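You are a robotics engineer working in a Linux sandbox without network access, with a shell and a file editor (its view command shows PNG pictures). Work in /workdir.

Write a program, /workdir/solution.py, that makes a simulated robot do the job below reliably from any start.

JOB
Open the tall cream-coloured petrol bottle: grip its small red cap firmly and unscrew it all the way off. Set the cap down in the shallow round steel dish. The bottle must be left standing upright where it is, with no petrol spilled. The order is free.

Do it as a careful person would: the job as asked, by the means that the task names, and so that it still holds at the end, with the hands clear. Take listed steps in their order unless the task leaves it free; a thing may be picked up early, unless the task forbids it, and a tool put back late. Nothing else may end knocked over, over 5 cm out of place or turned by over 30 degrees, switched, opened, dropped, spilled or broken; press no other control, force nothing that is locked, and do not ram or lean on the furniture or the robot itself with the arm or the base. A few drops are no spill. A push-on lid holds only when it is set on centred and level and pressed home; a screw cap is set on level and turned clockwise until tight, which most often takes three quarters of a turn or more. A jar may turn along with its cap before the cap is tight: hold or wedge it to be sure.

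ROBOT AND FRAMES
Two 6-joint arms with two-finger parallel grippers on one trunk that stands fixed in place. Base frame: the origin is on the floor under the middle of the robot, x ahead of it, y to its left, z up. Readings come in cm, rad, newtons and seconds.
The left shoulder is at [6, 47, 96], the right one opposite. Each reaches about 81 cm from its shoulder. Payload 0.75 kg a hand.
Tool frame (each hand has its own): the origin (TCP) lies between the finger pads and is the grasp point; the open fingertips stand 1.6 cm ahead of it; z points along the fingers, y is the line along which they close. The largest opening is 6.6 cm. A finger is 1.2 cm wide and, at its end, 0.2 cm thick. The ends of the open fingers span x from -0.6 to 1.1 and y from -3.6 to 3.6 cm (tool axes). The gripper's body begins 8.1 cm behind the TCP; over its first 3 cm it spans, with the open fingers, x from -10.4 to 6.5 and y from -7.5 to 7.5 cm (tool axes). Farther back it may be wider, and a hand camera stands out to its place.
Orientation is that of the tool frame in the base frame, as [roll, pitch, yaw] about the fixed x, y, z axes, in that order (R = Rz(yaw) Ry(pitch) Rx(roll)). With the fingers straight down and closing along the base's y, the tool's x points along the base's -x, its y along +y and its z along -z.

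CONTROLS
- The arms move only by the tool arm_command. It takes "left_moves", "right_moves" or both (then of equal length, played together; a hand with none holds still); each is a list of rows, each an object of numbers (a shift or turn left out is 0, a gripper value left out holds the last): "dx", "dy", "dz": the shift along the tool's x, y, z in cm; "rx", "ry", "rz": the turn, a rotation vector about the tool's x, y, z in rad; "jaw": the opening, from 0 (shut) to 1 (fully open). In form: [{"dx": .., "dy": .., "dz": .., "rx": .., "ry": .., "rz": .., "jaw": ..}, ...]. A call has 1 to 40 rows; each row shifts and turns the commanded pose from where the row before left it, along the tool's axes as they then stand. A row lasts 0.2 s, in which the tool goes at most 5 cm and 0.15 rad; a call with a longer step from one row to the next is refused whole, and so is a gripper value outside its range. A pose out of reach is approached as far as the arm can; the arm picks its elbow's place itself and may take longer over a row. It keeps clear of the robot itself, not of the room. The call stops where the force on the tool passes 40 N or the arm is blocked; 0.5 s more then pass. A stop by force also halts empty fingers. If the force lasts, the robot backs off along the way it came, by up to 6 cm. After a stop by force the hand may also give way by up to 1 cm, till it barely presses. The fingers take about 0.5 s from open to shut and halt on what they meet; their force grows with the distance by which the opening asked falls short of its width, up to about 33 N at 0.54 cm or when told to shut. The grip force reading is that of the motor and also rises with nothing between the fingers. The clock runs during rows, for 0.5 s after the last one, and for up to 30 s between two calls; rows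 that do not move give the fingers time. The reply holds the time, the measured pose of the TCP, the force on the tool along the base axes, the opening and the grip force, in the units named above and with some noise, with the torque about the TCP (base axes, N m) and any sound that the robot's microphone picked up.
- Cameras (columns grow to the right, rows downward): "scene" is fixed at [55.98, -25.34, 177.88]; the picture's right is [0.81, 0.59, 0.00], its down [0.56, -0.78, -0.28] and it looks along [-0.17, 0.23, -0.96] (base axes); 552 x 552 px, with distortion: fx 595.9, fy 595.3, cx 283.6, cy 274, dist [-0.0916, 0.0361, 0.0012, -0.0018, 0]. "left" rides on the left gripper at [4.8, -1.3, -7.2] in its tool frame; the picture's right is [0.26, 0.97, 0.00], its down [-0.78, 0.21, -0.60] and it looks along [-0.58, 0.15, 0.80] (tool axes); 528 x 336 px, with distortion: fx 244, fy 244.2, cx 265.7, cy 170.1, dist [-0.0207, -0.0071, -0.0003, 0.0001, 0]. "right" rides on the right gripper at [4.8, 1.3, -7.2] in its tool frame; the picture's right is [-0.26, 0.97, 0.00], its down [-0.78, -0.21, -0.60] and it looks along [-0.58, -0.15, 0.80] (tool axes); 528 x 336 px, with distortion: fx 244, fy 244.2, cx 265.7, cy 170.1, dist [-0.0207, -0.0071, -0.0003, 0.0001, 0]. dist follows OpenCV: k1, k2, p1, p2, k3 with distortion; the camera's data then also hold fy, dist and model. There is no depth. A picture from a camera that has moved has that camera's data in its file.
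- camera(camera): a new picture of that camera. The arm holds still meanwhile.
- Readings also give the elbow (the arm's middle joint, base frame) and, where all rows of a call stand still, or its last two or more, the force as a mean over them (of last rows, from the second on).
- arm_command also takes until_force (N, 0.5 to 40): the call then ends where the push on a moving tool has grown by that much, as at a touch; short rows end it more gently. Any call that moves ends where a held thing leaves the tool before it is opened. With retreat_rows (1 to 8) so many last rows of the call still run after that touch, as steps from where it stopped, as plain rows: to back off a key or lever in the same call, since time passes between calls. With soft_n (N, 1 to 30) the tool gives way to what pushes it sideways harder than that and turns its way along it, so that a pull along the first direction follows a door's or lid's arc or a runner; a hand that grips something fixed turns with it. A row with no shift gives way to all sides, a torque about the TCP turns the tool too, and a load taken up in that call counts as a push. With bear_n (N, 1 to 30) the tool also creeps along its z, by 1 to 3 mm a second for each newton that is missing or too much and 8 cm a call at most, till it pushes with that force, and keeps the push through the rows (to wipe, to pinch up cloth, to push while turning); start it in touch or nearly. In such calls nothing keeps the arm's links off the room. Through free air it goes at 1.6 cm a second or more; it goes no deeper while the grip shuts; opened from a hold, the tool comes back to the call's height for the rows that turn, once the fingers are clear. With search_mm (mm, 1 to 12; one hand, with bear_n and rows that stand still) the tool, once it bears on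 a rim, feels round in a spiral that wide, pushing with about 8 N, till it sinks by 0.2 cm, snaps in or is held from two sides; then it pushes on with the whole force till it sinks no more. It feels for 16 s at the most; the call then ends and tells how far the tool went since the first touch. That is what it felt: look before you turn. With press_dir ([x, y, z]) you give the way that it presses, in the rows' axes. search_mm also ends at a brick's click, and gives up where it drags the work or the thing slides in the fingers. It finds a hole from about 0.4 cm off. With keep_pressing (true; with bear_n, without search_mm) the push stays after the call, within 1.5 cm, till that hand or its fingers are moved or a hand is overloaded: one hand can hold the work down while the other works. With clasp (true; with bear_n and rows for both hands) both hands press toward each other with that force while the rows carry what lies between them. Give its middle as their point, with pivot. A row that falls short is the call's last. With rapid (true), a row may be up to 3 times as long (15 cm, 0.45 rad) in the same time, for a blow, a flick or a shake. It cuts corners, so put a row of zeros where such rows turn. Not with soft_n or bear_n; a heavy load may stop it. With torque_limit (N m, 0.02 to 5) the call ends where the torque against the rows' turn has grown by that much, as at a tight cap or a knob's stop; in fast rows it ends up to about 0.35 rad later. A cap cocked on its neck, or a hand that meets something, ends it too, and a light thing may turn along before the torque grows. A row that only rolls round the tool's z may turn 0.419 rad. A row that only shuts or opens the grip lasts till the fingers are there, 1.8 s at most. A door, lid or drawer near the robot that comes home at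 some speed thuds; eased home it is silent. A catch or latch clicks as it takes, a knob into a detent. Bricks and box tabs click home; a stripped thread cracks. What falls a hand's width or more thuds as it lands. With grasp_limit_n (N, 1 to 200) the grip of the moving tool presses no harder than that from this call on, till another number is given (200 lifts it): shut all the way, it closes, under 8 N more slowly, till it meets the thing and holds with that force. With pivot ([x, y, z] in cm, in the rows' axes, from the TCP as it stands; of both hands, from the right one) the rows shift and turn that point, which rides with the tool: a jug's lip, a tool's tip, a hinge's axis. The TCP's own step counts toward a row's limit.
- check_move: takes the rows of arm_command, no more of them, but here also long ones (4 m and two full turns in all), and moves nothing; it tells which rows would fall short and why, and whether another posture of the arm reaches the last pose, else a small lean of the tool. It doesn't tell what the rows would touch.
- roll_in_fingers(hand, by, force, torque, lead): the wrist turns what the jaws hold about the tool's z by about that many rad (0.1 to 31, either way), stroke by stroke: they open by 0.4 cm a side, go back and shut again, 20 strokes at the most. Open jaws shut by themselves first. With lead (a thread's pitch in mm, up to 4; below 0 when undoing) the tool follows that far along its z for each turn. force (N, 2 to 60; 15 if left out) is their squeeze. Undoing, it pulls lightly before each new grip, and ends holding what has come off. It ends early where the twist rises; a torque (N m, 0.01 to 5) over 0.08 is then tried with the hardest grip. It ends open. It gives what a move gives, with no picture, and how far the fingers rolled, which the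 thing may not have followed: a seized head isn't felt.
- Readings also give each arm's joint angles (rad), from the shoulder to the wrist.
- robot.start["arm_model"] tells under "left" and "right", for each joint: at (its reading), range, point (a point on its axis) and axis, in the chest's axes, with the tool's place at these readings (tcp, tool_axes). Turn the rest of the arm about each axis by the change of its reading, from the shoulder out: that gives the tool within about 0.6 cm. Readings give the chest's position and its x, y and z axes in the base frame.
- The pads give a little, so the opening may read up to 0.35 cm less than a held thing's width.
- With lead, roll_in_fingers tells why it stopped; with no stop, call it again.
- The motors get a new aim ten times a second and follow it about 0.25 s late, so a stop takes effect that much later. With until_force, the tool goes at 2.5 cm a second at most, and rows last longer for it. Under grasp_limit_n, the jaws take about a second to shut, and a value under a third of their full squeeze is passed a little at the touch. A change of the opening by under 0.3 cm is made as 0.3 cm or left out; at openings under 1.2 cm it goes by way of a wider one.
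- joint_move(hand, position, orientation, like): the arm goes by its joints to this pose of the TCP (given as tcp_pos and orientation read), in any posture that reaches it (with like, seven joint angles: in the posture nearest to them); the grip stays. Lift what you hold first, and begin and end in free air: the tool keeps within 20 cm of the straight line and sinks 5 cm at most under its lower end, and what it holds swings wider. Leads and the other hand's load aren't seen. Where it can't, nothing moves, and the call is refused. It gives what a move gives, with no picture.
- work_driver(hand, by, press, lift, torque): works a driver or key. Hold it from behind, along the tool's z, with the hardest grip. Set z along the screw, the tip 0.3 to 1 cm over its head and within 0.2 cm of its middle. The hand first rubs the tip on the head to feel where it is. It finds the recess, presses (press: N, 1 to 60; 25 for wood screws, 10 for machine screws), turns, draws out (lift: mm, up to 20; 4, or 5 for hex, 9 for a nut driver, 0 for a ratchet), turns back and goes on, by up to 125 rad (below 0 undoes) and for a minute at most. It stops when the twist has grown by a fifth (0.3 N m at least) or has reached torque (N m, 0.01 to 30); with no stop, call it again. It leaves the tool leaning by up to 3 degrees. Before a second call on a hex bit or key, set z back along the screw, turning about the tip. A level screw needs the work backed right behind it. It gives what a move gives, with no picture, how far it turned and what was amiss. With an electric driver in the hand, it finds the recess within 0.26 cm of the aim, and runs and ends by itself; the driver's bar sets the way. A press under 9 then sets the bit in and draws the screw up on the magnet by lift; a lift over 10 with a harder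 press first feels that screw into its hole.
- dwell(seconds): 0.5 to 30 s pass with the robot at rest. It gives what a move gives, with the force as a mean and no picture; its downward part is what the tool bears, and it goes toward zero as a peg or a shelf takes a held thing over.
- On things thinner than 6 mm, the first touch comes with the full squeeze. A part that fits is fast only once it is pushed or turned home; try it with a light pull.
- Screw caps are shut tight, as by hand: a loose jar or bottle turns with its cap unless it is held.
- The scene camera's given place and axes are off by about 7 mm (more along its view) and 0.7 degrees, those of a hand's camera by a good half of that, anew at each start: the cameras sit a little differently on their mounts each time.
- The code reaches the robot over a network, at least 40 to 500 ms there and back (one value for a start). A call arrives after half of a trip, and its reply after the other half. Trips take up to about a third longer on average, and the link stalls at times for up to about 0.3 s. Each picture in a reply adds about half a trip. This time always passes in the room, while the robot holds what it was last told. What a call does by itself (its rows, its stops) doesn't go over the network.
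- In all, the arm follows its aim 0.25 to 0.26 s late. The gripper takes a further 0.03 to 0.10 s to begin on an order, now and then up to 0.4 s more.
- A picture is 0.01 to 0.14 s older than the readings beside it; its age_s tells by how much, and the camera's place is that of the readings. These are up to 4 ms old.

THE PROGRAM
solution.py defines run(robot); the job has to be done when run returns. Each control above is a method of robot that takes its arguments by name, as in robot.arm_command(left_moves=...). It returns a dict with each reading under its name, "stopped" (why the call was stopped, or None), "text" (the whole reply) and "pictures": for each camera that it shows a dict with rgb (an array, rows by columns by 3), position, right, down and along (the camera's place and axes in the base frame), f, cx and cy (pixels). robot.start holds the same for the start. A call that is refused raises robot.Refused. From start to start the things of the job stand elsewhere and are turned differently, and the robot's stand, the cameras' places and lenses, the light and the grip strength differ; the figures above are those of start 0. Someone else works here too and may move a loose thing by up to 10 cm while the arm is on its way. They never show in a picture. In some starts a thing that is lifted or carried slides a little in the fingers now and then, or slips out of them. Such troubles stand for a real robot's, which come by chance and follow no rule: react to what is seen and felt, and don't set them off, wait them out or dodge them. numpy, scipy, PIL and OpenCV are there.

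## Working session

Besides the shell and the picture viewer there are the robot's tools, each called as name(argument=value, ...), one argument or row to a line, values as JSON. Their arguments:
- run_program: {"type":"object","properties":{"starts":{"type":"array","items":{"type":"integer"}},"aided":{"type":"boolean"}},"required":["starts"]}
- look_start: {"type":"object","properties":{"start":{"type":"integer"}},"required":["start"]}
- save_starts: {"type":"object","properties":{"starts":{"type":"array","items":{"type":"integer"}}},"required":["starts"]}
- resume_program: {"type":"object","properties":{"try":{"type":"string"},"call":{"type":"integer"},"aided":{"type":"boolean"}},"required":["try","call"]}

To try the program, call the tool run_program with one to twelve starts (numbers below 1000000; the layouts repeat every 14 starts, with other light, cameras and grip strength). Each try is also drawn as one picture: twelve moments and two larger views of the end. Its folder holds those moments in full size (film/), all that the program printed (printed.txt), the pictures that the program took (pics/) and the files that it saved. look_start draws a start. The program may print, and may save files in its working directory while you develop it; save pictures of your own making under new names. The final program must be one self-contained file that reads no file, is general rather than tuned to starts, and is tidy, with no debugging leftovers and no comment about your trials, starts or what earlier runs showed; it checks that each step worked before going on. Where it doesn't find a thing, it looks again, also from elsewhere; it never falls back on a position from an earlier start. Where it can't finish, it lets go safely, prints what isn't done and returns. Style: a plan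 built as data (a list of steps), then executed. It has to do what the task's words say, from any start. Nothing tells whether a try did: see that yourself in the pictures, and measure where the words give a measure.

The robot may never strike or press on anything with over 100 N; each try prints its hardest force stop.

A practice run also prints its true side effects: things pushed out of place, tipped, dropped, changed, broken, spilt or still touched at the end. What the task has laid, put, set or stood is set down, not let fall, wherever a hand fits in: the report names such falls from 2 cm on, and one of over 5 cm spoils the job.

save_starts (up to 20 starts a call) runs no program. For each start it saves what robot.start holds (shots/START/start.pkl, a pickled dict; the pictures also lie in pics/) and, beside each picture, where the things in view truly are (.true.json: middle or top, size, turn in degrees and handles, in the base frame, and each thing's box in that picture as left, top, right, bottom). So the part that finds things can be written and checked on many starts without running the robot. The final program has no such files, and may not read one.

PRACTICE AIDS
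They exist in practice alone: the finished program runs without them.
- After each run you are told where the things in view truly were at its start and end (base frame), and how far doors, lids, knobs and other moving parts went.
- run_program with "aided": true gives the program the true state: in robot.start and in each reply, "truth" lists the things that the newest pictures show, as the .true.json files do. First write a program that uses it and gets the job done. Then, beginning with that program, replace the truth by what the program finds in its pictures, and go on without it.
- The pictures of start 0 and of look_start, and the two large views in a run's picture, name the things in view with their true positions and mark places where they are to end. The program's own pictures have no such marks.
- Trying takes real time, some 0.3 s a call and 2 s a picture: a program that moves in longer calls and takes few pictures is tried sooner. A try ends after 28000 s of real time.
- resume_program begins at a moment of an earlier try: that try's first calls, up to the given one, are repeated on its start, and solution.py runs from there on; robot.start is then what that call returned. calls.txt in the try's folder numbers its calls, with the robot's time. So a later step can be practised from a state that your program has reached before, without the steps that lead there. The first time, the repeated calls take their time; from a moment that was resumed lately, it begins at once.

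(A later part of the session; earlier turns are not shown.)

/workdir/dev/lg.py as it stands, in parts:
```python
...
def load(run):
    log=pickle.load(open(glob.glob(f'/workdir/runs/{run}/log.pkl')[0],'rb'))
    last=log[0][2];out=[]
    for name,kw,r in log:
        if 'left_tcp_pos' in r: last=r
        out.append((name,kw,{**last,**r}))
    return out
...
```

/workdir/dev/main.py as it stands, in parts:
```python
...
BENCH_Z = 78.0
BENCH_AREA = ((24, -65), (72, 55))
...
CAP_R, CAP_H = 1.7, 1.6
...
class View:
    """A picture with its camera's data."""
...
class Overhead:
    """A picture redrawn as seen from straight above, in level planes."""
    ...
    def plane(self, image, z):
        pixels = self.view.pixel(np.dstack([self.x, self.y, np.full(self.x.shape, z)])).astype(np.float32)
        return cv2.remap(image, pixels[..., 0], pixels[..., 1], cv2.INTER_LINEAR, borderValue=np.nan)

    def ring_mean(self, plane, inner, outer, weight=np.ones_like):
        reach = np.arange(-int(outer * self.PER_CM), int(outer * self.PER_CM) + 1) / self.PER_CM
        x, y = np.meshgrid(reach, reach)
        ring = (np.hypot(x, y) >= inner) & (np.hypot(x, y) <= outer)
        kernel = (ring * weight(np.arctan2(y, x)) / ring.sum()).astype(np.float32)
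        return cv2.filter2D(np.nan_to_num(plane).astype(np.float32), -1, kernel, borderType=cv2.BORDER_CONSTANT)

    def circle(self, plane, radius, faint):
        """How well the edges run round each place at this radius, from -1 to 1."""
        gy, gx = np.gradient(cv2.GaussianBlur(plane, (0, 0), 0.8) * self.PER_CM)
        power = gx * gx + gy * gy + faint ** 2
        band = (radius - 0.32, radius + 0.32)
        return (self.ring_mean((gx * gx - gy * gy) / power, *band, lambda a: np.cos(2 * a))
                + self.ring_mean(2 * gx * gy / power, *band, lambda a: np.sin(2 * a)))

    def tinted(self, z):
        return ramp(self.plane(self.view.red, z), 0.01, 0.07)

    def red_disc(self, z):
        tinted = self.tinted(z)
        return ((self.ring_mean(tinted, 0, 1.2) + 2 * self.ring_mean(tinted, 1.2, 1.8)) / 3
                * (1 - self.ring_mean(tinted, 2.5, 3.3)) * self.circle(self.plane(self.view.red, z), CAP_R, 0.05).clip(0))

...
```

```bash
cd /workdir/dev; sed -n 720,1084p main.py
```

```text
            room.append(bottle_clearance(points, self.bottle))
        if self.dish is not None:
            room.append(dish_clearance(points, self.dish) + 1)
        return min(room)

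    def travel(self, arm, goal):
        """Go by the joints, over a detour where the direct way passes close to the bottle or the dish."""
        def raised(pose):
            return shifted(pose, UP * max(0, CAP_Z + 9 - pose.p[2]))

        def drawn_in(pose):
            return shifted(pose, 8 * unit((arm.shoulder - pose.p) * [1, 1, 0]) + 4 * UP)

        start, ways = arm.aim, []
        enough = min(5, self.clearance(arm, start), self.clearance(arm, goal)) - 0.3
        for vias in ([], [drawn_in(start)], [drawn_in(goal)], [raised(start)], [raised(goal)], [drawn_in(start), drawn_in(goal)],
                     [raised(drawn_in(start)), raised(drawn_in(goal))], [arm.rest], [drawn_in(start), arm.rest, drawn_in(goal)]):
            if all(arm.reaches(via, 15 * DEG) for via in vias):
                stops = [start] + vias + [goal]
                poses = [pose for a, b in zip(stops, stops[1:]) for pose in arm.sweep(a, b)]
                ways.append((min(enough, *(self.clearance(arm, pose) for pose in poses)), poses))
                if ways[-1][0] >= enough:
                    break
        arm.run(max(ways, key=lambda way: way[0])[1])

    def draw_back(self):
        """Let go of all but a lifted cap, and bring both hands to rest beside the work."""
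        for arm in (self.right, self.left):
            if not arm.carrying and arm.gap < FULL_GAP - 0.1 and arm.pose.p[2] > BENCH_Z + 10:
                arm.set_gap(FULL_GAP)
            if arm.pose.p[2] < CAP_Z + 6:
                arm.move(shifted(arm.aim, 2.5 * UP), 0.5)
                arm.move(shifted(backed(arm.aim, 10), 3 * UP), 1.2)
            if norm(arm.pose.p - arm.rest.p) > 3:
                self.travel(arm, arm.rest)
            if norm(arm.pose.p - arm.aim.p) > 1.5:
                arm.aim = arm.pose
            if arm.camera_offset is None:
                arm.calibrate()

    # Finding things

    def hand_views(self):
        """Pictures of the bench from both hands in turn, each taken when it is first asked for."""
        for number, (arm, (x, aside, pitch)) in enumerate(product((self.right, self.left), LOOKOUTS), 1):
            if number == len(self.views):
                self.travel(arm, Pose(np.array([x, aside * arm.shoulder[1], CAP_Z + 14]), hand_axes(0, pitch)))
                self.views.append(arm.look())
                if number % len(LOOKOUTS) == 0:
                    self.travel(arm, arm.rest)
            yield self.views[number]

    def search(self, find, sure, least):
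        """Look in the scene picture and, if that leaves doubt, from the hands till two pictures agree. Returns a place or None."""
        scene, by_hand = find(self.views[0]), []
        if scene.score > sure:
            return scene.place
        from_above = [scene] if scene.score > least else []
        for view in self.hand_views():
            new = find(view)
            if new.score > CLEAR_SIGHT:
                if any(apart(old.place, new.place) < 4 for old in from_above + by_hand):
                    return new.place
                by_hand.append(new)
        found = from_above or by_hand
        return max(found, key=lambda entry: entry.score).place if found else None

    def see_if_open(self, scene):
        """After trouble, the cap may have fallen off the neck, or back onto it."""
        area = around(self.bottle, 4)
        openness = find_open_bottle(scene, area).score
        if openness > 0.32 or openness < 0.2 and find_capped_bottle(scene, area).score > 0.15:
            self.taken_off = openness > 0.32

    def survey(self):
        scene = View(self.robot.camera(camera="scene")["pictures"]["scene"])
        self.views = [scene]
        dish = self.search(find_dish, 0.35, 0.22)
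        if dish is None:
            raise Trouble("the dish is not found")
        self.dish = dish
        if self.turned and not (self.carrier or self.set_down):
            self.see_if_open(scene)
        if self.taken_off:
            bottle = self.search(lambda view: find_open_bottle(view, around(self.bottle, 12)), 0.18, 0.1)
        else:
            bottle = self.search(find_capped_bottle, 0.15, 0.05)
        self.bottle_stands = bottle is not None
        if self.bottle_stands:
            self.bottle = bottle
        elif not self.taken_off:
            raise Trouble("the bottle is not found")
        if self.taken_off and not self.carrier:
            self.lying_at = self.search(lambda view: find_loose_cap(view, self.bottle, self.dish), 0.28, 0.2)
            if self.lying_at is None:
                raise Trouble("the cap is not found")
        self.draw_back()

    def see_cap(self, arm, guess, within):
        for _ in range(2):
            fit = find_cap_near(arm.look(), guess, within, self.drop)
            if fit:
                self.drop = np.clip(fit.drop, COLLAR_DROP, 1.7) if self.turned else COLLAR_DROP
                return fit.centre
        raise Trouble(f"the {arm.side} camera does not see the cap on the bottle")

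    # Holding the bottle

    def hold_pose(self, cap, back=0.0, above=0.0):
        return Pose(cap + (above - HOLD_BELOW_CAP) * UP - back * level(self.hold_heading),
                    hand_axes(self.hold_heading, HOLD_PITCH, camera_up=True))

    def face_bottle(self):
        """Bring the left hand before the bottle, as far round from the right hand as it reaches. Returns the cap's place."""
        arm = self.left
        for _ in range(3):
            for self.hold_heading in np.arange(-90, -35, 5) * DEG:
                if all(arm.reaches(self.hold_pose(self.bottle, *stop), 30 * DEG) for stop in (HOLD_APPROACH[0], (0, 0))):
                    break
            else:
                raise Trouble("the bottle is out of the left arm's reach")
            self.travel(arm, self.hold_pose(self.bottle, *HOLD_APPROACH[0]))
            cap = self.see_cap(arm, self.bottle, 15)
            shift = (cap - self.bottle) * [1, 1, 0]
            if norm(shift) < 5:
                self.bottle = self.bottle + shift / 2
                return cap
            self.bottle = self.bottle + shift
        raise Trouble("the bottle is not where it is expected")

    def hold_bottle(self):
        arm = self.left
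        cap = self.face_bottle()
        for back, above in HOLD_APPROACH[1:]:
            arm.settle(self.hold_pose(cap, back, above), 0.3 + back / 12)
            cap = self.see_cap(arm, cap, 2 + back / 4)
        arm.settle(self.hold_pose(cap), 0.25)
        arm.set_gap(0)
        self.check_hold()

    def check_hold(self):
        if not 3.2 < self.left.gap < 6.2:
            raise Trouble("the left hand does not have the bottle's shoulder")

    # Unscrewing

    def plan_stroke(self, cap):
        """The pitch and the run of headings that turn the cap farthest in one grip."""
        arm, options = self.right, []
        headings = arm.heading_to(cap) + np.arange(-34, 35, 2) * DEG
        for elbow in (27 * DEG, 20 * DEG, 14 * DEG):
            for pitch in np.arange(35, -1, -5) * DEG:
                first = None
                for heading in headings:
                    pose = pinch_pose(cap, heading, pitch)
                    fits = (heading > self.hold_heading + 100 * DEG and arm.reaches(pose, elbow)
                            and arm.reaches(shifted(pose, 3.2 * UP), elbow - 9 * DEG))
                    first = (heading if first is None else first) if fits else None
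                    if fits and heading - first > 15 * DEG:
                        options.append(Stroke(pitch, first, heading))
            if options:
                return max(options, key=lambda s: s.last - s.first + 0.4 * s.pitch + 0.01 * s.last)
        raise Trouble("the cap is out of the right arm's reach")

    def reach_for_cap(self):
        """Try the open hand at both ends of the stroke. Returns their grips, with the hand at the first."""
        arm = self.right
        self.travel(arm, arm.viewpoint(self.bottle, arm.heading_to(self.bottle) + 10 * DEG, 35 * DEG, [0, 0, 12]))
        cap = self.see_cap(arm, self.bottle, 8)
        pitch, first, last = self.plan_stroke(cap)
        self.travel(arm, backed(pinch_pose(cap, last, pitch), 5.5))
        end = arm.new_grip(self.see_cap(arm, cap, 3), last, pitch)
        arm.close_in(end, self.see_cap)
        begin = Grip(first, pitch, end.seen, end.aim)
        arm.close_in(begin, self.see_cap)
        return begin, end

    def unscrew_cap(self):
        arm = self.right
        begin, end = self.reach_for_cap()
        to_end, give_up_at = end.aim - begin.seen, self.turned + 4 * np.pi
        while self.turned < give_up_at:
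            arm.take_cap()
            self.left.read(arm.reply)
            self.check_hold()
            arm.run(between(arm.aim, pinch_pose(begin.seen + to_end, end.heading, end.pitch), 0.5, 3 * DEG, PINCH))
            self.turned += end.heading - begin.heading
            if self.turned > FIRST_PULL_AFTER and self.lift_cap():
                return
            arm.set_gap(FULL_GAP)
            arm.close_in(begin, self.see_cap)
        raise Trouble("the cap does not come off")

    def lift_cap(self):
        """Pull lightly. If the neck comes bare, lift the cap clear and swing it aside; otherwise ease off again."""
        arm = self.right
        seat, seat_z = arm.aim, arm.pinch[2]
        bare_when_seated = self.drop - (CAP_H + COLLAR_H) / 2
        arm.follow(between(seat, shifted(seat, PULL * UP), 0.4))
        if arm.pinch[2] > seat_z + 0.3 and bare_neck(arm.look(), arm.pinch) > bare_when_seated + 0.5:
            self.taken_off = arm.carrying = True
            for _ in range(4):
                if arm.pinch[2] < seat_z + CLEAR_OF_NECK:
                    arm.move(shifted(arm.aim, (seat_z + CLEAR_OF_NECK + 0.4 - arm.pinch[2]) * UP), 0.5)
            if bare_neck(arm.look(), arm.pinch) > bare_when_seated + 1.5:
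                aside = turn(-7 * DEG * UP)
                arm.move(Pose(arm.shoulder + aside @ (arm.aim.p - arm.shoulder), aside @ arm.aim.R), 1.0)
                return True
            self.taken_off = arm.carrying = False
        arm.move(seat, 0.6)
        return False

    # Picking up and setting down

    def plan_reach_down(self, arm, spots):
        """The best way to reach down to one of these spots, the first for choice, or None."""
        options = []
        for (rank, spot), aside, pitch in product(enumerate(spots), np.arange(-90, 91, 10) * DEG, np.arange(40, 121, 5) * DEG):
            heading = arm.heading_to(spot) + aside
            low = pinch_pose(spot, heading, pitch)
            poses = (low, shifted(low, 7 * UP), backed(low, 10))
            if not all(map(arm.reaches, poses)):
                continue
            bottle = min(bottle_clearance(arm.body(pose), self.bottle) for pose in poses)
            if self.over_dish(spot):
                dish = dish_clearance(arm.body(low), self.dish)
            else:
                sight = np.linspace(low.p + low.R @ CAMERA, spot, 20)
                dish = dish_clearance(np.concatenate([arm.body(low), arm.body(backed(low, 2)), sight]), self.dish, solid=True)
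            if bottle > 1 and dish > 0.3:
                tried = sum(abs(heading - old) < 25 * DEG for old in self.tried_headings)
                room = min(bottle, 5) + 2 * min(dish, 1.2)
                cost = abs(aside) + 3 * abs(pitch - 59 * DEG) + 0.6 * (rank > 0) + tried
                options.append((room - cost, Reach(spot, heading, pitch)))
        return max(options, key=lambda option: option[0])[1] if options else None

    def plan_into_dish(self, arm):
        middle = self.dish + CAP_R * UP
        return self.plan_reach_down(arm, [middle] + [middle + 2 * level(angle) for angle in np.arange(6) * np.pi / 3])

    def see_place_to_pinch(self, arm, guess, within):
        for _ in range(2):
            cap = find_lying_cap(arm.look(), guess, within)
            if cap:
                return cap.centre + 0.65 * UP
        raise Trouble(f"the {arm.side} camera does not see the lying cap")

    def pick_up_cap(self):
        self.set_down = False
        reaches = {arm: self.plan_reach_down(arm, [self.lying_at]) for arm in (self.right, self.left)}
        arms = [arm for arm in reaches if reaches[arm]]
        if not arms:
            raise Trouble("the cap lies out of reach")
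        arm = next((arm for arm in arms if self.plan_into_dish(arm)), arms[0])
        spot, heading, pitch = reaches[arm]
        self.tried_headings.append(heading)
        arm.set_gap(RELEASE_GAP)
        self.travel(arm, arm.viewpoint(spot, heading, pitch, [1, 0, 11]))
        spot = self.see_place_to_pinch(arm, spot, 6)
        self.travel(arm, backed(pinch_pose(spot, heading, pitch), 6))
        arm.close_in(arm.new_grip(self.see_place_to_pinch(arm, spot, 4), heading, pitch), self.see_place_to_pinch)
        if arm.aim.p[2] < arm.pose.p[2] - 0.6:
            arm.move(shifted(arm.aim, 0.5 * UP))
        arm.take_cap()
        arm.carrying, self.lying_at, self.tried_headings = True, None, []
        arm.move(shifted(arm.aim, 8 * UP), 1.0)

    def hover(self, arm, reach):
        self.travel(arm, pinch_pose(reach.spot + 6.5 * UP, reach.heading, reach.pitch))

    def put_down(self, arm, reach):
        """From a hover, lower the cap till it touches, and let go if that is where it should."""
        expected_z = pinch_pose(*reach).p[2]
        arm.lower_to_touch(expected_z)
        if arm.pose.p[2] > expected_z + 1.9:
            raise Trouble("something is in the way under the hand")
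        arm.carrying, self.lying_at = False, reach.spot
        arm.set_gap(RELEASE_GAP)
        arm.move(shifted(arm.aim, 7 * UP), 1.0)

    def put_on_bench(self):
        """Set the cap down on a free spot, as near to both arms as may be."""
        spots = [np.array([x, y, BENCH_Z + CAP_R]) for x, y in product((34, 40), range(-40, 41, 4))]
        for spot in sorted(spots, key=lambda spot: spot[0] + abs(spot[1])):
            reach = min(apart(spot, self.bottle), apart(spot, self.dish)) > 14 and self.plan_reach_down(self.carrier, [spot])
            if reach:
                self.hover(self.carrier, reach)
                return self.put_down(self.carrier, reach)
        raise Trouble("there is no free spot for the cap")

    def look_for_dish(self, arm):
        return find_dish(arm.look(), around(self.dish, 12), np.arange(-2, 2.5))

    def see_dish(self, arm, reach):
        self.travel(arm, arm.viewpoint(self.dish, reach.heading, reach.pitch, [4, 0, 15]))
        dish, score = self.look_for_dish(arm)
        if score > (0.17 if apart(dish, self.dish) < 6 else 0.25):
            self.dish = dish
        elif self.dish_missed_at is None or apart(self.dish_missed_at, self.dish) > 1:
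            self.dish_missed_at = self.dish
            raise Trouble(f"the {arm.side} camera does not see the dish")

    def place_cap(self):
        arm = self.carrier
        reach = self.plan_into_dish(arm)
        if reach is None:
            self.put_on_bench()
            raise Trouble(f"the {arm.side} arm does not reach the dish, so the cap waits on the bench")
        for _ in range(3):
            self.see_dish(arm, reach)
            reach = self.plan_into_dish(arm) or reach
            self.hover(arm, reach)
            if apart(self.look_for_dish(arm).place, self.dish) < 3:
                break
        self.put_down(arm, reach)
        self.set_down = True

    # The end

    def check_result(self):
        self.survey()
        if self.cap_is != IN_DISH:
            raise Trouble(f"the cap is {self.cap_is}")

    def give_up(self):
        for action in ([self.put_on_bench] if self.carrier else []) + [self.draw_back]:
            try:
                action()
            except (Trouble, self.robot.Refused) as trouble:
                print(f"While letting go: {trouble}.")

    def report(self):
        undone = [text for text, done in (("the cap is not unscrewed", self.taken_off),
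                                          ("the cap is not in the dish", self.cap_is == IN_DISH),
                                          ("the cap fell and was not set down", self.set_down or self.cap_is != IN_DISH),
                                          ("the bottle is not seen standing", self.bottle_stands)) if not done]
        print("Not done: " + "; ".join(undone) + "." if undone else "Done: the bottle stands open and its cap lies in the dish.")


# A step runs if the cap is in one of the places listed with it. After trouble the plan starts over.
PLAN = [
    Step("clear the view", ANYWHERE, Job.draw_back),
    Step("find the bottle, the cap and the dish", ANYWHERE, Job.survey),
    Step("hold the bottle", [ON_BOTTLE], Job.hold_bottle),
    Step("unscrew the cap and lift it off", [ON_BOTTLE], Job.unscrew_cap),
    Step("pick the cap up", [LOOSE], Job.pick_up_cap),
    Step("set the cap down in the dish", [IN_HAND], Job.place_cap),
    Step("let go and draw the hands back", ANYWHERE, Job.draw_back),
    Step("check the result", ANYWHERE, Job.check_result),
]


def run(robot):
    job = Job(robot)
    for _ in range(ROUNDS):
        try:
            for step in PLAN:
                if job.cap_is in step.when:
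                    step.action(job)
            break
        except (Trouble, robot.Refused) as trouble:
            print(f"Could not {step.name}: {trouble}.")
    else:
        job.give_up()
    job.report()
```

```bash
cd /workdir; ls runs/021_start71 runs/021_start71/pics | head -120; echo; tail -60 runs/021_start71/trace.txt; cat dev/rec.py
```

```text
runs/021_start71:
calls.txt
film
film.png
log.pkl
pics
printed.txt
solution.py
trace.txt

runs/021_start71/pics:
000_left.json
000_left.png
000_right.json
000_right.png
000_scene.json
000_scene.png
002_right.json
002_right.png
005_left.json
005_left.png
006_scene.json
006_scene.png
009_left.json
009_left.png
011_left.json
011_left.png
014_left.json
014_left.png
016_left.json
016_left.png
019_left.json
019_left.png
024_right.json
024_right.png
026_right.json
026_right.png
029_right.json
029_right.png
031_right.json
031_right.png
034_right.json
034_right.png
036_right.json
036_right.png
044_right.json
044_right.png
051_right.json
051_right.png
058_right.json
058_right.png
063_right.json
063_right.png
065_right.json
065_right.png
096_scene.json
096_scene.png
098_right.json
098_right.png
100_right.json
100_right.png
102_right.json
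102_right.png
106_left.json
106_left.png
108_left.json
108_left.png
110_left.json
110_left.png
114_scene.json
114_scene.png
116_right.json
116_right.png
118_right.json
118_right.png
120_right.json
120_right.png
124_left.json
124_left.png
126_left.json
126_left.png
128_left.json
128_left.png
130_scene.json
130_scene.png
132_right.json
132_right.png
134_right.json
134_right.png
136_right.json
136_right.png
140_left.json
140_left.png
142_left.json
142_left.png
144_left.json
144_left.png
146_scene.json
146_scene.png
148_right.json
148_right.png
150_right.json
150_right.png
152_right.json
152_right.png
156_left.json
156_left.png
158_left.json
158_left.png
160_left.json
160_left.png
162_scene.json
162_scene.png
164_right.json
164_right.png
166_right.json
166_right.png
168_right.json
168_right.png
172_left.json

    find_dish ([ 39.  -23.   79.4], 0.47)
    find_loose_cap ([43.25  1.   79.6 ], 0.14)
      #139 t=258.2 r n=5 p=[32.0, -14.31, 116.72] F=11 gap=6.58 
      #140 pic right 
    find_dish ([ 38.75 -23.5   79.4 ], 0.47)
    find_loose_cap ([59.5  9.  79.6], 0.05)
      #141 t=259.8 r n=4 p=[30.0, -7.21, 116.83] F=29 gap=6.58 
      #142 pic right 
      #143 t=264.1 r n=18 p=[30.58, -47.13, 115.95] F=15 gap=6.58 
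    find_dish ([ 38.75 -24.    79.4 ], 0.34)
    find_loose_cap ([72.   26.25 79.6 ], 0.07)
      #144 t=266.9 l n=11 p=[33.77, 23.97, 116.43] F=21 gap=6.6 
      #145 pic left 
    find_dish ([ 45.25 -22.    79.4 ], 0.19)
    find_loose_cap ([ 63.5  -20.25  79.6 ], 0.12)
      #146 t=268.7 l n=5 p=[31.9, 14.43, 116.53] F=24 gap=6.6 
      #147 pic left 
    find_dish ([ 45.   -22.75  79.4 ], 0.41)
    find_loose_cap ([ 66.75 -14.5   79.6 ], 0.03)
      #148 t=270.3 l n=4 p=[29.87, 7.51, 116.6] F=29 gap=6.6 
      #149 pic left 
      #150 t=274.6 l n=18 p=[30.74, 47.2, 115.65] F=17 gap=6.6 
    find_dish ([ 45.25 -24.5   79.4 ], 0.10)
    find_loose_cap ([71.75 42.5  79.6 ], 0.01)
TROUBLE Trouble('the cap is not found')
STEP clear the view | cap loose
STEP find the bottle, the cap and the dish | cap loose
      #151 pic scene 
    find_dish ([ 41.25 -26.    79.4 ], 0.74)
    find_open_bottle ([ 44.95  -3.9  102.3 ], 0.51)
    find_open_bottle ([ 44.95  -3.9  102.3 ], 0.51)
    find_dish ([ 41.25 -26.    79.4 ], 0.74)
    find_loose_cap ([ 35.5 -17.5  79.6], 0.12)
      #152 t=277.7 r n=11 p=[33.9, -23.7, 116.67] F=12 gap=6.58 
      #153 pic right 
    find_dish ([ 39.  -23.   79.4], 0.47)
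    find_loose_cap ([43.25  1.   79.6 ], 0.14)
      #154 t=279.4 r n=5 p=[31.97, -14.46, 116.67] F=10 gap=6.58 
      #155 pic right 
    find_dish ([ 38.75 -23.5   79.4 ], 0.47)
    find_loose_cap ([59.25  9.   79.6 ], 0.05)
      #156 t=281.0 r n=4 p=[29.87, -7.19, 116.66] F=30 gap=6.58 
      #157 pic right 
      #158 t=285.3 r n=18 p=[30.67, -47.04, 116.02] F=15 gap=6.58 
    find_dish ([ 38.75 -24.    79.4 ], 0.33)
    find_loose_cap ([72.   26.25 79.6 ], 0.07)
      #159 t=288.1 l n=11 p=[33.87, 24.09, 116.41] F=21 gap=6.6 
      #160 pic left 
    find_dish ([ 45.25 -22.    79.4 ], 0.19)
    find_loose_cap ([ 63.5  -20.25  79.6 ], 0.11)
      #161 t=289.9 l n=5 p=[31.87, 14.53, 116.66] F=25 gap=6.6 
      #162 pic left 
    find_dish ([ 45.  -23.   79.4], 0.40)
    find_loose_cap ([ 66.25 -14.25  79.6 ], 0.05)
      #163 t=291.5 l n=4 p=[29.77, 7.36, 116.66] F=30 gap=6.6 
      #164 pic left 
      #165 t=295.8 l n=18 p=[30.68, 47.21, 115.52] F=17 gap=6.6 
    find_dish ([ 45.   -23.75  79.4 ], 0.11)
    find_loose_cap ([72.  42.  79.6], 0.01)
TROUBLE Trouble('the cap is not found')


# ---- development recorder
import pickle as _pk, traceback as _tb, time as _tm
_run = run
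_T = []
def _t(*a): _T.append(' '.join(map(str, a)))
class _Rec:
    def __init__(s, robot):
        s._r = robot; s.start = robot.start; s.Refused = robot.Refused; s.log = [('start', {}, robot.start)]; s.n = 0; s.prev = {}; s.stops = 0
    def __getattr__(s, name):
        def call(**kw):
            kw = _meddle(s, name, kw)
            rep = getattr(s._r, name)(**kw); s.n += 1
            s.log.append((name, kw, {k: v for k, v in rep.items() if k != 'pictures' or name == 'camera'}))
            if name == 'arm_command':
                h = 'left' if 'left_moves' in kw else 'right'
                extra = [l for l in rep['text'].split('\n') if not l.startswith(('left_', 'right_', 'clock', 'chest', 'right joints', 'left joints', 'stopped', 'stops'))]
                _t(f"      #{s.n} t={rep['clock']} {h[0]} n={len(kw[h+'_moves'])} p={rep[h+'_tcp_pos']} F={norm(rep[h+'_force']):.0f} gap={rep[h+'_finger_gap']}", ('STOP ' + rep['stopped'][:150]) if rep['stopped'] else '', *extra)
            elif name == 'camera':
                t = {x['name'][:3]: (x['centre'], x.get('yaw'), x.get('tilt')) for x in rep.get('truth', []) if x['name'] in ('lid', 'petrol bottle', 'screw dish')}
                ch = {k: v for k, v in t.items() if s.prev.get(k) != v}; s.prev.update(t)
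                _t(f"      #{s.n} pic {kw['camera']}", ch or '')
            return rep
        return call
def _meddle(s, name, kw):
    return kw
def _fmt(x):
    if isinstance(x, tuple): return '(' + ', '.join(_fmt(i) for i in x) + ')'
    if isinstance(x, (float, np.floating)): return '%.2f' % x
    return str(x)
def _spy(owner, name, show=lambda a, out: _fmt(out)):
    f = owner[name] if isinstance(owner, dict) else getattr(owner, name)
    def g(*a, **k):
        out = f(*a, **k); _t('   ', name, show(a, out)); return out
    if isinstance(owner, dict): owner[name] = g
    else: setattr(owner, name, g)
for _n in ('find_cap_near', 'bare_neck', 'find_lying_cap', 'find_capped_bottle', 'find_open_bottle', 'find_dish', 'find_loose_cap', 'finger_offset'):
    _spy(globals(), _n)
_spy(Job, 'plan_stroke', lambda a, o: str(np.degrees(o)) + ' dist %.1f' % apart(a[1], a[0].right.shoulder))
_spy(Job, 'plan_reach_down', lambda a, o: a[1].side + ' ' + (str(o.spot) + str(np.degrees(o[1:])) if o else 'None'))
_spy(Job, 'lift_cap', lambda a, o: f'{o} turned {a[0].turned / DEG:.0f}')
_spy(Arm, 'close_in', lambda a, o: f'miss {a[0].pose.R.T @ (a[1].seen - a[0].pinch)} lag {a[1].aim - a[1].seen}')
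def _named(step):
    def act(job):
        _t('STEP', step.name, '| cap', job.cap_is)
        try: step.action(job)
        except Exception as e:
            _t('TROUBLE', repr(e)); raise
    return Step(step.name, step.when, act)
PLAN = [_named(s) for s in PLAN]
def run(robot):
    np.set_printoptions(precision=2, suppress=True, linewidth=200)
    r = _Rec(robot)
    try:
        _run(r)
    except Exception:
        print(_tb.format_exc())
    finally:
        _pk.dump(r.log, open('log.pkl', 'wb')); open('trace.txt', 'w').write('\n'.join(_T) + '\n')
```

```bash
cd /workdir; cat runs/021_start69/printed.txt; grep -n -i "stop" runs/021_start69/trace.txt | head -40; echo; cat runs/021_start77/printed.txt;  grep -n -i "stop" runs/021_start77/trace.txt | head
```

```text
scenario 13 ('lay', (-8, -7))
Could not unscrew the cap and lift it off: staged.
Could not pick the cap up: the right arm is held up (stopped in row 5 (right hand): the force on the tool passed its limit at 48 N (the readings are from after the stop); the commanded pose is now the measured one).
Could not pick the cap up: the right arm is held up (stopped in row 4 (right hand): the force on the tool passed its limit at 46 N (the readings are from after the stop); the commanded pose is now the measured one).
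Could not pick the cap up: the right arm is held up (stopped in row 4 (right hand): the force on the tool passed its limit at 51 N (the readings are from after the stop); the commanded pose is now the measured one).
Done: the bottle stands open and its cap lies in the dish.
140:      #91 t=216.5 r n=15 p=[35.33, -25.54, 80.21] F=3 gap=5.39 STOP stopped in row 15 (right hand): the force on the tool passed its limit at 41 N (the readings are from after the stop); the commanded pose is now the m
141:      #92 t=218.2 r n=4 p=[35.45, -25.46, 80.26] F=4 gap=5.39 STOP stopped in row 4 (right hand): the force on the tool passed its limit at 48 N (the readings are from after the stop); the commanded pose is now the me
142:      #93 t=220.1 r n=5 p=[35.47, -25.54, 80.22] F=7 gap=5.41 STOP stopped in row 5 (right hand): the force on the tool passed its limit at 48 N (the readings are from after the stop); the commanded pose is now the me
143:TROUBLE Trouble('the right arm is held up (stopped in row 5 (right hand): the force on the tool passed its limit at 48 N (the readings are from after the stop); the commanded pose is now the measured one)')
167:      #104 t=246.3 r n=16 p=[34.0, -24.26, 79.96] F=6 gap=5.38 STOP stopped in row 16 (right hand): the force on the tool passed its limit at 47 N (the readings are from after the stop); the commanded pose is now the m
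168:      #105 t=248.3 r n=4 p=[34.19, -24.27, 79.91] F=6 gap=5.31 STOP stopped in row 4 (right hand): the force on the tool passed its limit at 43 N (the readings are from after the stop); the commanded pose is now the me
172:      #108 t=253.6 r n=11 p=[34.99, -23.41, 79.88] F=3 gap=5.41 STOP stopped in row 11 (right hand): the force on the tool passed its limit at 40 N (the readings are from after the stop); the commanded pose is now the m
173:      #109 t=255.3 r n=4 p=[35.03, -23.45, 79.85] F=3 gap=5.36 STOP stopped in row 4 (right hand): the force on the tool passed its limit at 42 N (the readings are from after the stop); the commanded pose is now the me
174:      #110 t=257.2 r n=4 p=[35.2, -23.35, 79.89] F=4 gap=5.34 STOP stopped in row 4 (right hand): the force on the tool passed its limit at 46 N (the readings are from after the stop); the commanded pose is now the me
175:TROUBLE Trouble('the right arm is held up (stopped in row 4 (right hand): the force on the tool passed its limit at 46 N (the readings are from after the stop); the commanded pose is now the measured one)')
202:      #123 t=287.0 r n=10 p=[35.79, -25.0, 80.25] F=7 gap=5.42 STOP stopped in row 10 (right hand): the force on the tool passed its limit at 40 N (the readings are from after the stop); the commanded pose is now the m
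203:      #124 t=288.6 r n=4 p=[35.83, -24.96, 80.26] F=8 gap=5.49 STOP stopped in row 4 (right hand): the force on the tool passed its limit at 45 N (the readings are from after the stop); the commanded pose is now the me
204:      #125 t=290.3 r n=4 p=[35.84, -24.96, 80.26] F=8 gap=5.5 STOP stopped in row 4 (right hand): the force on the tool passed its limit at 51 N (the readings are from after the stop); the commanded pose is now the me
205:TROUBLE Trouble('the right arm is held up (stopped in row 4 (right hand): the force on the tool passed its limit at 51 N (the readings are from after the stop); the commanded pose is now the measured one)')

scenario 7 ('lay', (-10.5, 0))
Could not unscrew the cap and lift it off: staged.
Done: the bottle stands open and its cap lies in the dish.
108:      #73 t=152.7 r n=3 p=[41.72, -25.69, 79.98] F=5 gap=5.32 STOP stopped in row 1 (right hand): the force on the tool passed its limit at 59 N (the readings are from after the stop); the commanded pose is now the me
141:      #92 t=193.4 r n=10 p=[39.27, -25.74, 79.98] F=4 gap=5.36 STOP stopped in row 10 (right hand): the force on the tool passed its limit at 40 N (the readings are from after the stop); the commanded pose is now the m
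```

```bash
cd /workdir; sed -n 112,260p runs/021_start69/trace.txt | cut -c1-220
```

```text
      #76 t=177.9 r n=9 p=[36.61, -24.87, 84.74] F=10 gap=5.42 
STEP clear the view | cap loose
      #77 t=180.1 r n=7 p=[36.58, -24.77, 87.2] F=11 gap=5.42 
      #78 t=183.3 r n=12 p=[32.0, -26.17, 99.16] F=10 gap=5.42 
      #79 t=187.1 r n=15 p=[30.11, -47.08, 115.31] F=9 gap=5.42 
      #80 t=189.1 l n=3 p=[47.46, 6.96, 99.11] F=1 gap=6.59 
      #81 t=191.3 l n=7 p=[47.32, 6.8, 99.3] F=17 gap=6.59 
      #82 t=194.1 l n=10 p=[47.3, 16.41, 101.22] F=17 gap=6.59 
      #83 t=199.9 l n=25 p=[30.2, 47.12, 115.23] F=7 gap=6.59 
STEP find the bottle, the cap and the dish | cap loose
      #84 pic scene {'pet': ([46.4, 6.1, 90.4], -88.0, 0), 'lid': ([34.8, -24.5, 78.8], 177.0, 0)}
    find_dish ([ 44.75 -17.75  79.4 ], 0.74)
    find_open_bottle ([ 47.07   5.53 102.3 ], 0.48)
    find_open_bottle ([ 47.07   5.53 102.3 ], 0.48)
    find_dish ([ 44.75 -17.75  79.4 ], 0.74)
    find_loose_cap ([ 35.75 -25.5   79.6 ], 0.92)
      #85 t=202.1 r n=3 p=[29.98, -47.05, 115.43] F=4 gap=6.59 
STEP pick the cap up | cap loose
    plan_reach_down right [ 35.75 -25.5   79.6 ][15.86 60.  ]
    plan_reach_down left None
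    plan_reach_down right [ 44.75 -17.75  81.1 ][37.05 60.  ]
      #86 t=205.2 r n=3 p=[29.99, -47.05, 115.43] F=5 gap=5.41 
      #87 t=209.8 r n=19 p=[31.59, -26.58, 90.27] F=7 gap=5.41 
      #88 pic right 
    find_lying_cap ([ 35.51 -25.68  78.83], 0.06)
      #89 t=212.1 r n=5 p=[33.18, -25.96, 85.75] F=7 gap=5.41 
      #90 pic right 
    find_lying_cap ([ 35.66 -25.33  78.77], 0.05)
      #91 t=216.5 r n=15 p=[35.33, -25.54, 80.21] F=3 gap=5.39 STOP stopped in row 15 (right hand): the force on the tool passed its limit at 41 N (the readings are from after the stop); the commanded pose is now the m
      #92 t=218.2 r n=4 p=[35.45, -25.46, 80.26] F=4 gap=5.39 STOP stopped in row 4 (right hand): the force on the tool passed its limit at 48 N (the readings are from after the stop); the commanded pose is now the me
      #93 t=220.1 r n=5 p=[35.47, -25.54, 80.22] F=7 gap=5.41 STOP stopped in row 5 (right hand): the force on the tool passed its limit at 48 N (the readings are from after the stop); the commanded pose is now the me
TROUBLE Trouble('the right arm is held up (stopped in row 5 (right hand): the force on the tool passed its limit at 48 N (the readings are from after the stop); the commanded pose is now the measured one)')
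STEP clear the view | cap loose
      #94 t=222.3 r n=7 p=[35.04, -25.8, 81.83] F=7 gap=5.41 
      #95 t=225.5 r n=12 p=[30.28, -27.3, 93.49] F=11 gap=5.41 
      #96 t=229.7 r n=17 p=[30.15, -47.02, 115.1] F=9 gap=5.41 
STEP find the bottle, the cap and the dish | cap loose
      #97 pic scene 
    find_dish ([ 44.75 -17.75  79.4 ], 0.74)
    find_open_bottle ([ 47.07   5.53 102.3 ], 0.48)
    find_open_bottle ([ 47.07   5.53 102.3 ], 0.48)
    find_dish ([ 44.75 -17.75  79.4 ], 0.74)
    find_loose_cap ([ 35.75 -25.5   79.6 ], 0.92)
      #98 t=231.9 r n=3 p=[30.07, -47.02, 115.26] F=10 gap=6.59 
STEP pick the cap up | cap loose
    plan_reach_down right [ 35.75 -25.5   79.6 ][55.86 60.  ]
    plan_reach_down left None
    plan_reach_down right [ 44.75 -17.75  81.1 ][47.05 60.  ]
      #99 t=234.8 r n=3 p=[30.08, -47.02, 115.25] F=4 gap=5.41 
      #100 t=239.5 r n=19 p=[33.32, -29.27, 90.12] F=7 gap=5.41 
      #101 pic right 
    find_lying_cap ([ 34.01 -24.91  78.74], 0.10)
      #102 t=241.8 r n=5 p=[32.8, -27.01, 85.61] F=6 gap=5.41 
      #103 pic right 
    find_lying_cap ([ 34.29 -24.09  78.49], 0.05)
      #104 t=246.3 r n=16 p=[34.0, -24.26, 79.96] F=6 gap=5.38 STOP stopped in row 16 (right hand): the force on the tool passed its limit at 47 N (the readings are from after the stop); the commanded pose is now the m
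      #105 t=248.3 r n=4 p=[34.19, -24.27, 79.91] F=6 gap=5.31 STOP stopped in row 4 (right hand): the force on the tool passed its limit at 43 N (the readings are from after the stop); the commanded pose is now the me
      #106 t=250.1 r n=5 p=[34.02, -24.4, 79.89] F=40 gap=5.31 
      #107 pic right 
    find_lying_cap ([ 34.83 -23.54  78.78], 0.04)
      #108 t=253.6 r n=11 p=[34.99, -23.41, 79.88] F=3 gap=5.41 STOP stopped in row 11 (right hand): the force on the tool passed its limit at 40 N (the readings are from after the stop); the commanded pose is now the m
      #109 t=255.3 r n=4 p=[35.03, -23.45, 79.85] F=3 gap=5.36 STOP stopped in row 4 (right hand): the force on the tool passed its limit at 42 N (the readings are from after the stop); the commanded pose is now the me
      #110 t=257.2 r n=4 p=[35.2, -23.35, 79.89] F=4 gap=5.34 STOP stopped in row 4 (right hand): the force on the tool passed its limit at 46 N (the readings are from after the stop); the commanded pose is now the me
TROUBLE Trouble('the right arm is held up (stopped in row 4 (right hand): the force on the tool passed its limit at 46 N (the readings are from after the stop); the commanded pose is now the measured one)')
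STEP clear the view | cap loose
      #111 t=259.4 r n=7 p=[34.75, -23.64, 81.79] F=9 gap=5.41 
      #112 t=262.6 r n=12 p=[31.52, -27.56, 93.34] F=10 gap=5.41 
      #113 t=267.0 r n=18 p=[30.04, -46.87, 115.57] F=10 gap=5.41 
STEP find the bottle, the cap and the dish | cap loose
      #114 pic scene 
    find_dish ([ 44.75 -17.75  79.4 ], 0.74)
    find_open_bottle ([ 47.07   5.53 102.3 ], 0.49)
    find_open_bottle ([ 47.07   5.53 102.3 ], 0.49)
    find_dish ([ 44.75 -17.75  79.4 ], 0.74)
    find_loose_cap ([ 35.75 -25.5   79.6 ], 0.92)
      #115 t=269.2 r n=3 p=[30.03, -46.98, 115.6] F=6 gap=6.59 
STEP pick the cap up | cap loose
    plan_reach_down right [ 35.75 -25.5   79.6 ][-14.14  60.  ]
    plan_reach_down left None
    plan_reach_down right [ 44.75 -17.75  81.1 ][-12.95  60.  ]
      #116 t=272.0 r n=3 p=[29.97, -46.97, 115.68] F=8 gap=5.41 
      #117 t=277.4 r n=23 p=[31.21, -24.39, 90.31] F=7 gap=5.41 
      #118 pic right 
    find_lying_cap ([ 35.84 -25.51  79.37], 0.06)
      #119 t=279.2 r n=3 p=[33.09, -24.65, 86.42] F=7 gap=5.41 
      #120 pic right 
    find_lying_cap ([ 35.81 -25.29  79.14], 0.03)
      #121 t=283.6 r n=16 p=[35.6, -25.57, 80.24] F=34 gap=5.5 
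      #122 pic right 
    find_lying_cap ([ 35.74 -24.92  78.86], 0.04)
      #123 t=287.0 r n=10 p=[35.79, -25.0, 80.25] F=7 gap=5.42 STOP stopped in row 10 (right hand): the force on the tool passed its limit at 40 N (the readings are from after the stop); the commanded pose is now the m
      #124 t=288.6 r n=4 p=[35.83, -24.96, 80.26] F=8 gap=5.49 STOP stopped in row 4 (right hand): the force on the tool passed its limit at 45 N (the readings are from after the stop); the commanded pose is now the me
      #125 t=290.3 r n=4 p=[35.84, -24.96, 80.26] F=8 gap=5.5 STOP stopped in row 4 (right hand): the force on the tool passed its limit at 51 N (the readings are from after the stop); the commanded pose is now the me
TROUBLE Trouble('the right arm is held up (stopped in row 4 (right hand): the force on the tool passed its limit at 51 N (the readings are from after the stop); the commanded pose is now the measured one)')
STEP clear the view | cap loose
      #126 t=292.5 r n=7 p=[35.53, -25.16, 81.97] F=11 gap=5.76 
      #127 t=295.7 r n=12 p=[30.89, -24.03, 93.45] F=10 gap=5.76 
      #128 t=300.9 r n=22 p=[30.5, -47.17, 115.13] F=9 gap=5.76 
STEP find the bottle, the cap and the dish | cap loose
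      #129 pic scene 
    find_dish ([ 44.75 -17.75  79.4 ], 0.74)
    find_open_bottle ([ 47.07   5.53 102.3 ], 0.48)
    find_open_bottle ([ 47.07   5.53 102.3 ], 0.48)
    find_dish ([ 44.75 -17.75  79.4 ], 0.74)
    find_loose_cap ([ 35.75 -25.5   79.6 ], 0.93)
      #130 t=303.3 r n=3 p=[30.45, -47.24, 115.28] F=5 gap=6.56 
STEP pick the cap up | cap loose
    plan_reach_down right [ 35.75 -25.5   79.6 ][85.86 60.  ]
    plan_reach_down left None
    plan_reach_down right [ 44.75 -17.75  81.1 ][87.05 60.  ]
      #131 t=306.4 r n=3 p=[30.45, -47.24, 115.28] F=7 gap=5.36 
      #132 t=311.8 r n=23 p=[35.64, -30.15, 90.09] F=8 gap=5.36 
      #133 pic right 
    find_lying_cap ([ 33.99 -24.95  78.66], 0.06)
      #134 t=313.9 r n=4 p=[34.14, -27.71, 85.48] F=7 gap=5.36 
      #135 pic right 
    find_lying_cap ([ 34.18 -24.38  78.65], 0.04)
      #136 t=318.3 r n=16 p=[33.84, -24.36, 79.81] F=34 gap=5.22 
      #137 pic right 
    find_lying_cap ([ 34.54 -24.08  78.71], 0.04)
      #138 t=321.5 r n=10 p=[34.63, -23.93, 79.77] F=33 gap=5.25 
      #139 pic right 
    find_lying_cap ([ 34.61 -23.98  78.53], 0.04)
    close_in miss [-0.06  0.02  0.28] lag [-0.07  0.31 -0.77]
      #140 t=323.1 r n=2 p=[34.59, -23.93, 79.76] F=19 gap=5.3 
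      #141 t=324.7 r n=3 p=[34.46, -23.57, 79.79] F=11 gap=3.22 
      #142 t=327.5 r n=10 p=[34.15, -23.77, 86.58] F=11 gap=3.2 
STEP set the cap down in the dish | cap in the hand
    plan_reach_down right [ 44.75 -17.75  81.1 ][37.05 60.  ]
      #143 t=333.9 r n=22 p=[41.31, -20.46, 92.95] F=9 gap=3.2 
      #144 pic right {'lid': ([40.9, -20.4, 92.4], 131.0, 4)}
    find_dish ([ 44.   -17.75  79.4 ], 0.34)
    plan_reach_down right [ 44.   -17.75  81.1 ][37.59 60.  ]
      #145 t=337.2 r n=4 p=[43.85, -17.81, 88.06] F=15 gap=3.2 
      #146 pic right {'lid': ([43.6, -17.8, 87.5], 131.0, 3)}
    find_dish ([ 45.75 -19.5   79.4 ], 0.21)
      #147 t=339.9 r n=7 p=[44.37, -17.37, 84.49] F=8 gap=3.2 
      #148 t=341.1 r n=2 p=[44.35, -17.39, 84.11] F=7 gap=3.2 
      #149 t=342.3 r n=2 p=[44.3, -17.41, 83.77] F=6 gap=3.2 
      #150 t=343.5 r n=2 p=[44.34, -17.38, 83.41] F=7 gap=3.2 
      #151 t=344.7 r n=2 p=[44.36, -17.39, 83.03] F=7 gap=3.2 
      #152 t=345.9 r n=2 p=[44.38, -17.35, 82.69] F=8 gap=3.2 
      #153 t=347.0 r n=2 p=[44.42, -17.35, 82.37] F=7 gap=3.2 
      #154 t=348.2 r n=2 p=[44.41, -17.38, 81.97] F=6 gap=3.2 
      #155 t=349.4 r n=2 p=[44.43, -17.34, 81.65] F=8 gap=3.2 
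      #156 t=350.6 r n=2 p=[44.46, -17.38, 81.34] F=7 gap=3.2 
      #157 t=351.8 r n=2 p=[44.43, -17.39, 81.09] F=8 gap=3.18 
      #158 t=353.0 r n=2 p=[44.44, -17.36, 80.83] F=9 gap=3.18 
      #159 t=354.2 r n=2 p=[44.49, -17.31, 80.84] F=14 gap=3.18 
```

View /workdir/runs/021_start71/pics/096_scene.png

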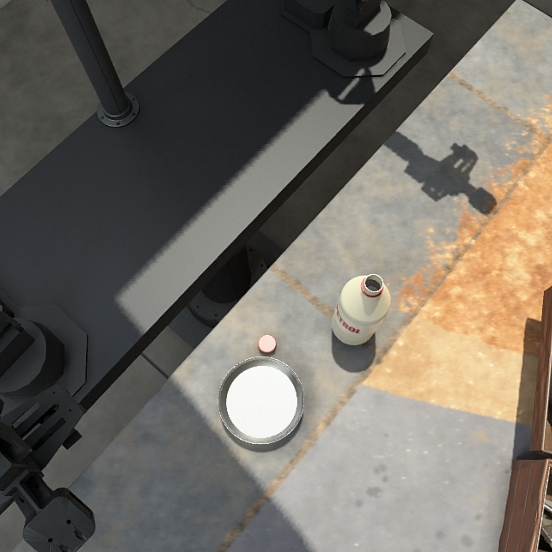

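View /workdir/runs/021_start71/pics/098_right.png

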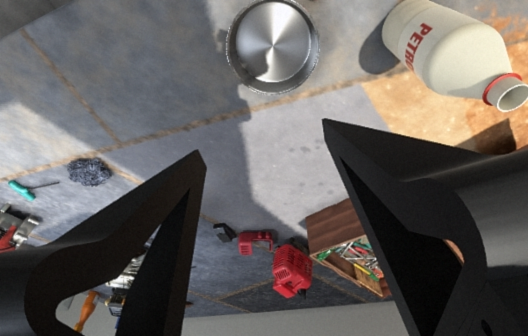

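```bash
cd /workdir/dev; cat meddle.py sc.py; cat > t40.py <<'E'
import pickle, numpy as np
from main import *
log = pickle.load(open('../runs/021_start71/log.pkl','rb'))
sc = [r for n,k,r in log if n=='camera' and k['camera']=='scene']
v = View(sc[1]['pictures']['scene'])
print(v.rgb[338:351:2, 261:275:2].astype(int).reshape(7,7,3)[3])
print(np.round(v.red[334:355:2, 257:279:2],2))
top = Overhead(v, BENCH_AREA); z = BENCH_Z+CAP_H
t = top.tinted(z)
i = np.unravel_index(np.argmin(np.hypot(top.x-35.5, top.y+17.5)), top.x.shape)
print(top.ring_mean(t,0,1.2)[i], top.ring_mean(t,1.2,1.8)[i], top.ring_mean(t,2.5,3.3)[i], top.circle(top.plane(v.red,z),CAP_R,0.05)[i], top.red_disc(z)[i])
E
python t40.py
```

```text
# ---- development fault injection
import os as _os, re as _re, inspect as _in
_S = {'n': 0, 'done': False}
def _scenario(s):
    if 'sc' not in _S:
        t = {x['name']: x['centre'] for x in s.start['truth']}
        b = t['petrol bottle']
        lay = int(np.argmin([abs(b[0] - x) + abs(b[1] - y) for x, y in _LAY]))
        _S['sc'] = _SC.get(lay, ''); print('scenario', lay, _S['sc'])
    return _S['sc']
_LAY = [(53.7, .6), (44.2, -2.9), (36, 21.6), (41.4, 3.7), (37.2, 8), (46.3, 12.5), (45.1, 10.8), (49.1, 9.7), (51.2, -3), (32, 18.2), (50.9, 9.5), (44.9, 15.4), (46.8, 13.7), (46.3, 5.9)]
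def _meddle(s, name, kw):
    sc = _scenario(s)
    st = [f.function for f in _in.stack(0)]
    if name != 'arm_command' or _S['done'] or not sc or sc[0] != 'drop': return kw
    if all(f in st for f in sc[1]):
        _S['n'] += 1
        if _S['n'] == sc[2]:
            _S['done'] = True
            key = next(iter(kw)); rows = [dict(r) for r in kw[key]]
            k = min(int(sc[3] * len(rows)), len(rows) - 1)
            rows[k]['jaw'] = 0.75
            rows = rows[:k + 1] + [{}, {}, {}, {'jaw': 0.0}] + rows[k + 1:] + [{}, {}]
            _t('MEDDLE drop at row', k)
            return {key: rows[:40]}
    return kw
def _wrap_step(i, after):
    st = PLAN[i]
    def act(job):
        st.action(job); after(job)
    PLAN[i] = Step(st.name, st.when, act)
def _shift(job):
    sc = _S.get('sc')
    if sc and sc[0] in ('bottle', 'dish') and not _S['done']:
        _S['done'] = True
        setattr(job, sc[0], getattr(job, sc[0]) + [*sc[1], 0]); _t('MEDDLE', sc)
_wrap_step(1, _shift)
_hv = Job.hover
def _hover(job, arm, reach):
    sc = _S.get('sc')
    if sc and sc[0] == 'put' and not _S['done']:
        _S['done'] = True; _t('MEDDLE', sc)
        job.dish = job.dish + [*sc[1], 0]
        reach = Reach(reach.spot + [*sc[1], 0], reach.heading, reach.pitch)
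    return _hv(job, arm, reach)
Job.hover = _hover
def _lay(job):
    sc = _S.get('sc')
    if sc and sc[0] == 'lay' and not _S['done']:
        _S['done'] = True; _t('MEDDLE', sc)
        spot = job.dish + [*sc[1], 0]; spot[2] = BENCH_Z + CAP_R
        reach = job.plan_reach_down(job.carrier, [spot])
        arm = job.carrier
        job.hover(arm, reach); job.put_down(arm, reach)
        raise Trouble('staged')
_wrap_step(3, _lay)
_SC = {1: ('lay', (-7, 8)),
       3: ('drop', ['place_cap', 'travel'], 1, 0.5),
       4: ('lay', (0, -10.5)),
       6: ('lay', (3, 10.5)),
       7: ('lay', (-10.5, 0)),
       8: ('lay', (-4, 10)),
       11: ('lay', (10.5, 0)),
       13: ('lay', (-8, -7)),
       }
[[250 225 213]
 [247 222 212]
 [250 226 215]
 [249 224 213]
 [251 226 216]
 [250 225 215]
 [252 225 215]]
[[0.   0.   0.   0.   0.02 0.01 0.01 0.   0.   0.   0.  ]
 [0.   0.   0.02 0.02 0.02 0.01 0.01 0.02 0.01 0.   0.  ]
 [0.   0.02 0.02 0.02 0.02 0.01 0.01 0.01 0.02 0.02 0.  ]
 [0.   0.03 0.02 0.02 0.02 0.01 0.02 0.02 0.02 0.04 0.  ]
 [0.02 0.03 0.02 0.02 0.02 0.02 0.02 0.02 0.02 0.03 0.  ]
 [0.03 0.04 0.02 0.02 0.02 0.02 0.02 0.02 0.02 0.04 0.01]
 [0.03 0.05 0.03 0.02 0.02 0.02 0.02 0.02 0.02 0.06 0.01]
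 [0.01 0.07 0.04 0.03 0.02 0.02 0.02 0.03 0.05 0.06 0.  ]
 [0.   0.04 0.08 0.05 0.04 0.03 0.04 0.05 0.08 0.01 0.  ]
 [0.   0.   0.04 0.08 0.08 0.08 0.08 0.07 0.02 0.   0.  ]
 [0.   0.   0.   0.   0.02 0.02 0.01 0.   0.   0.   0.  ]]
0.1871265 0.42569974 6.993104e-18 0.35699916 0.12358429
```

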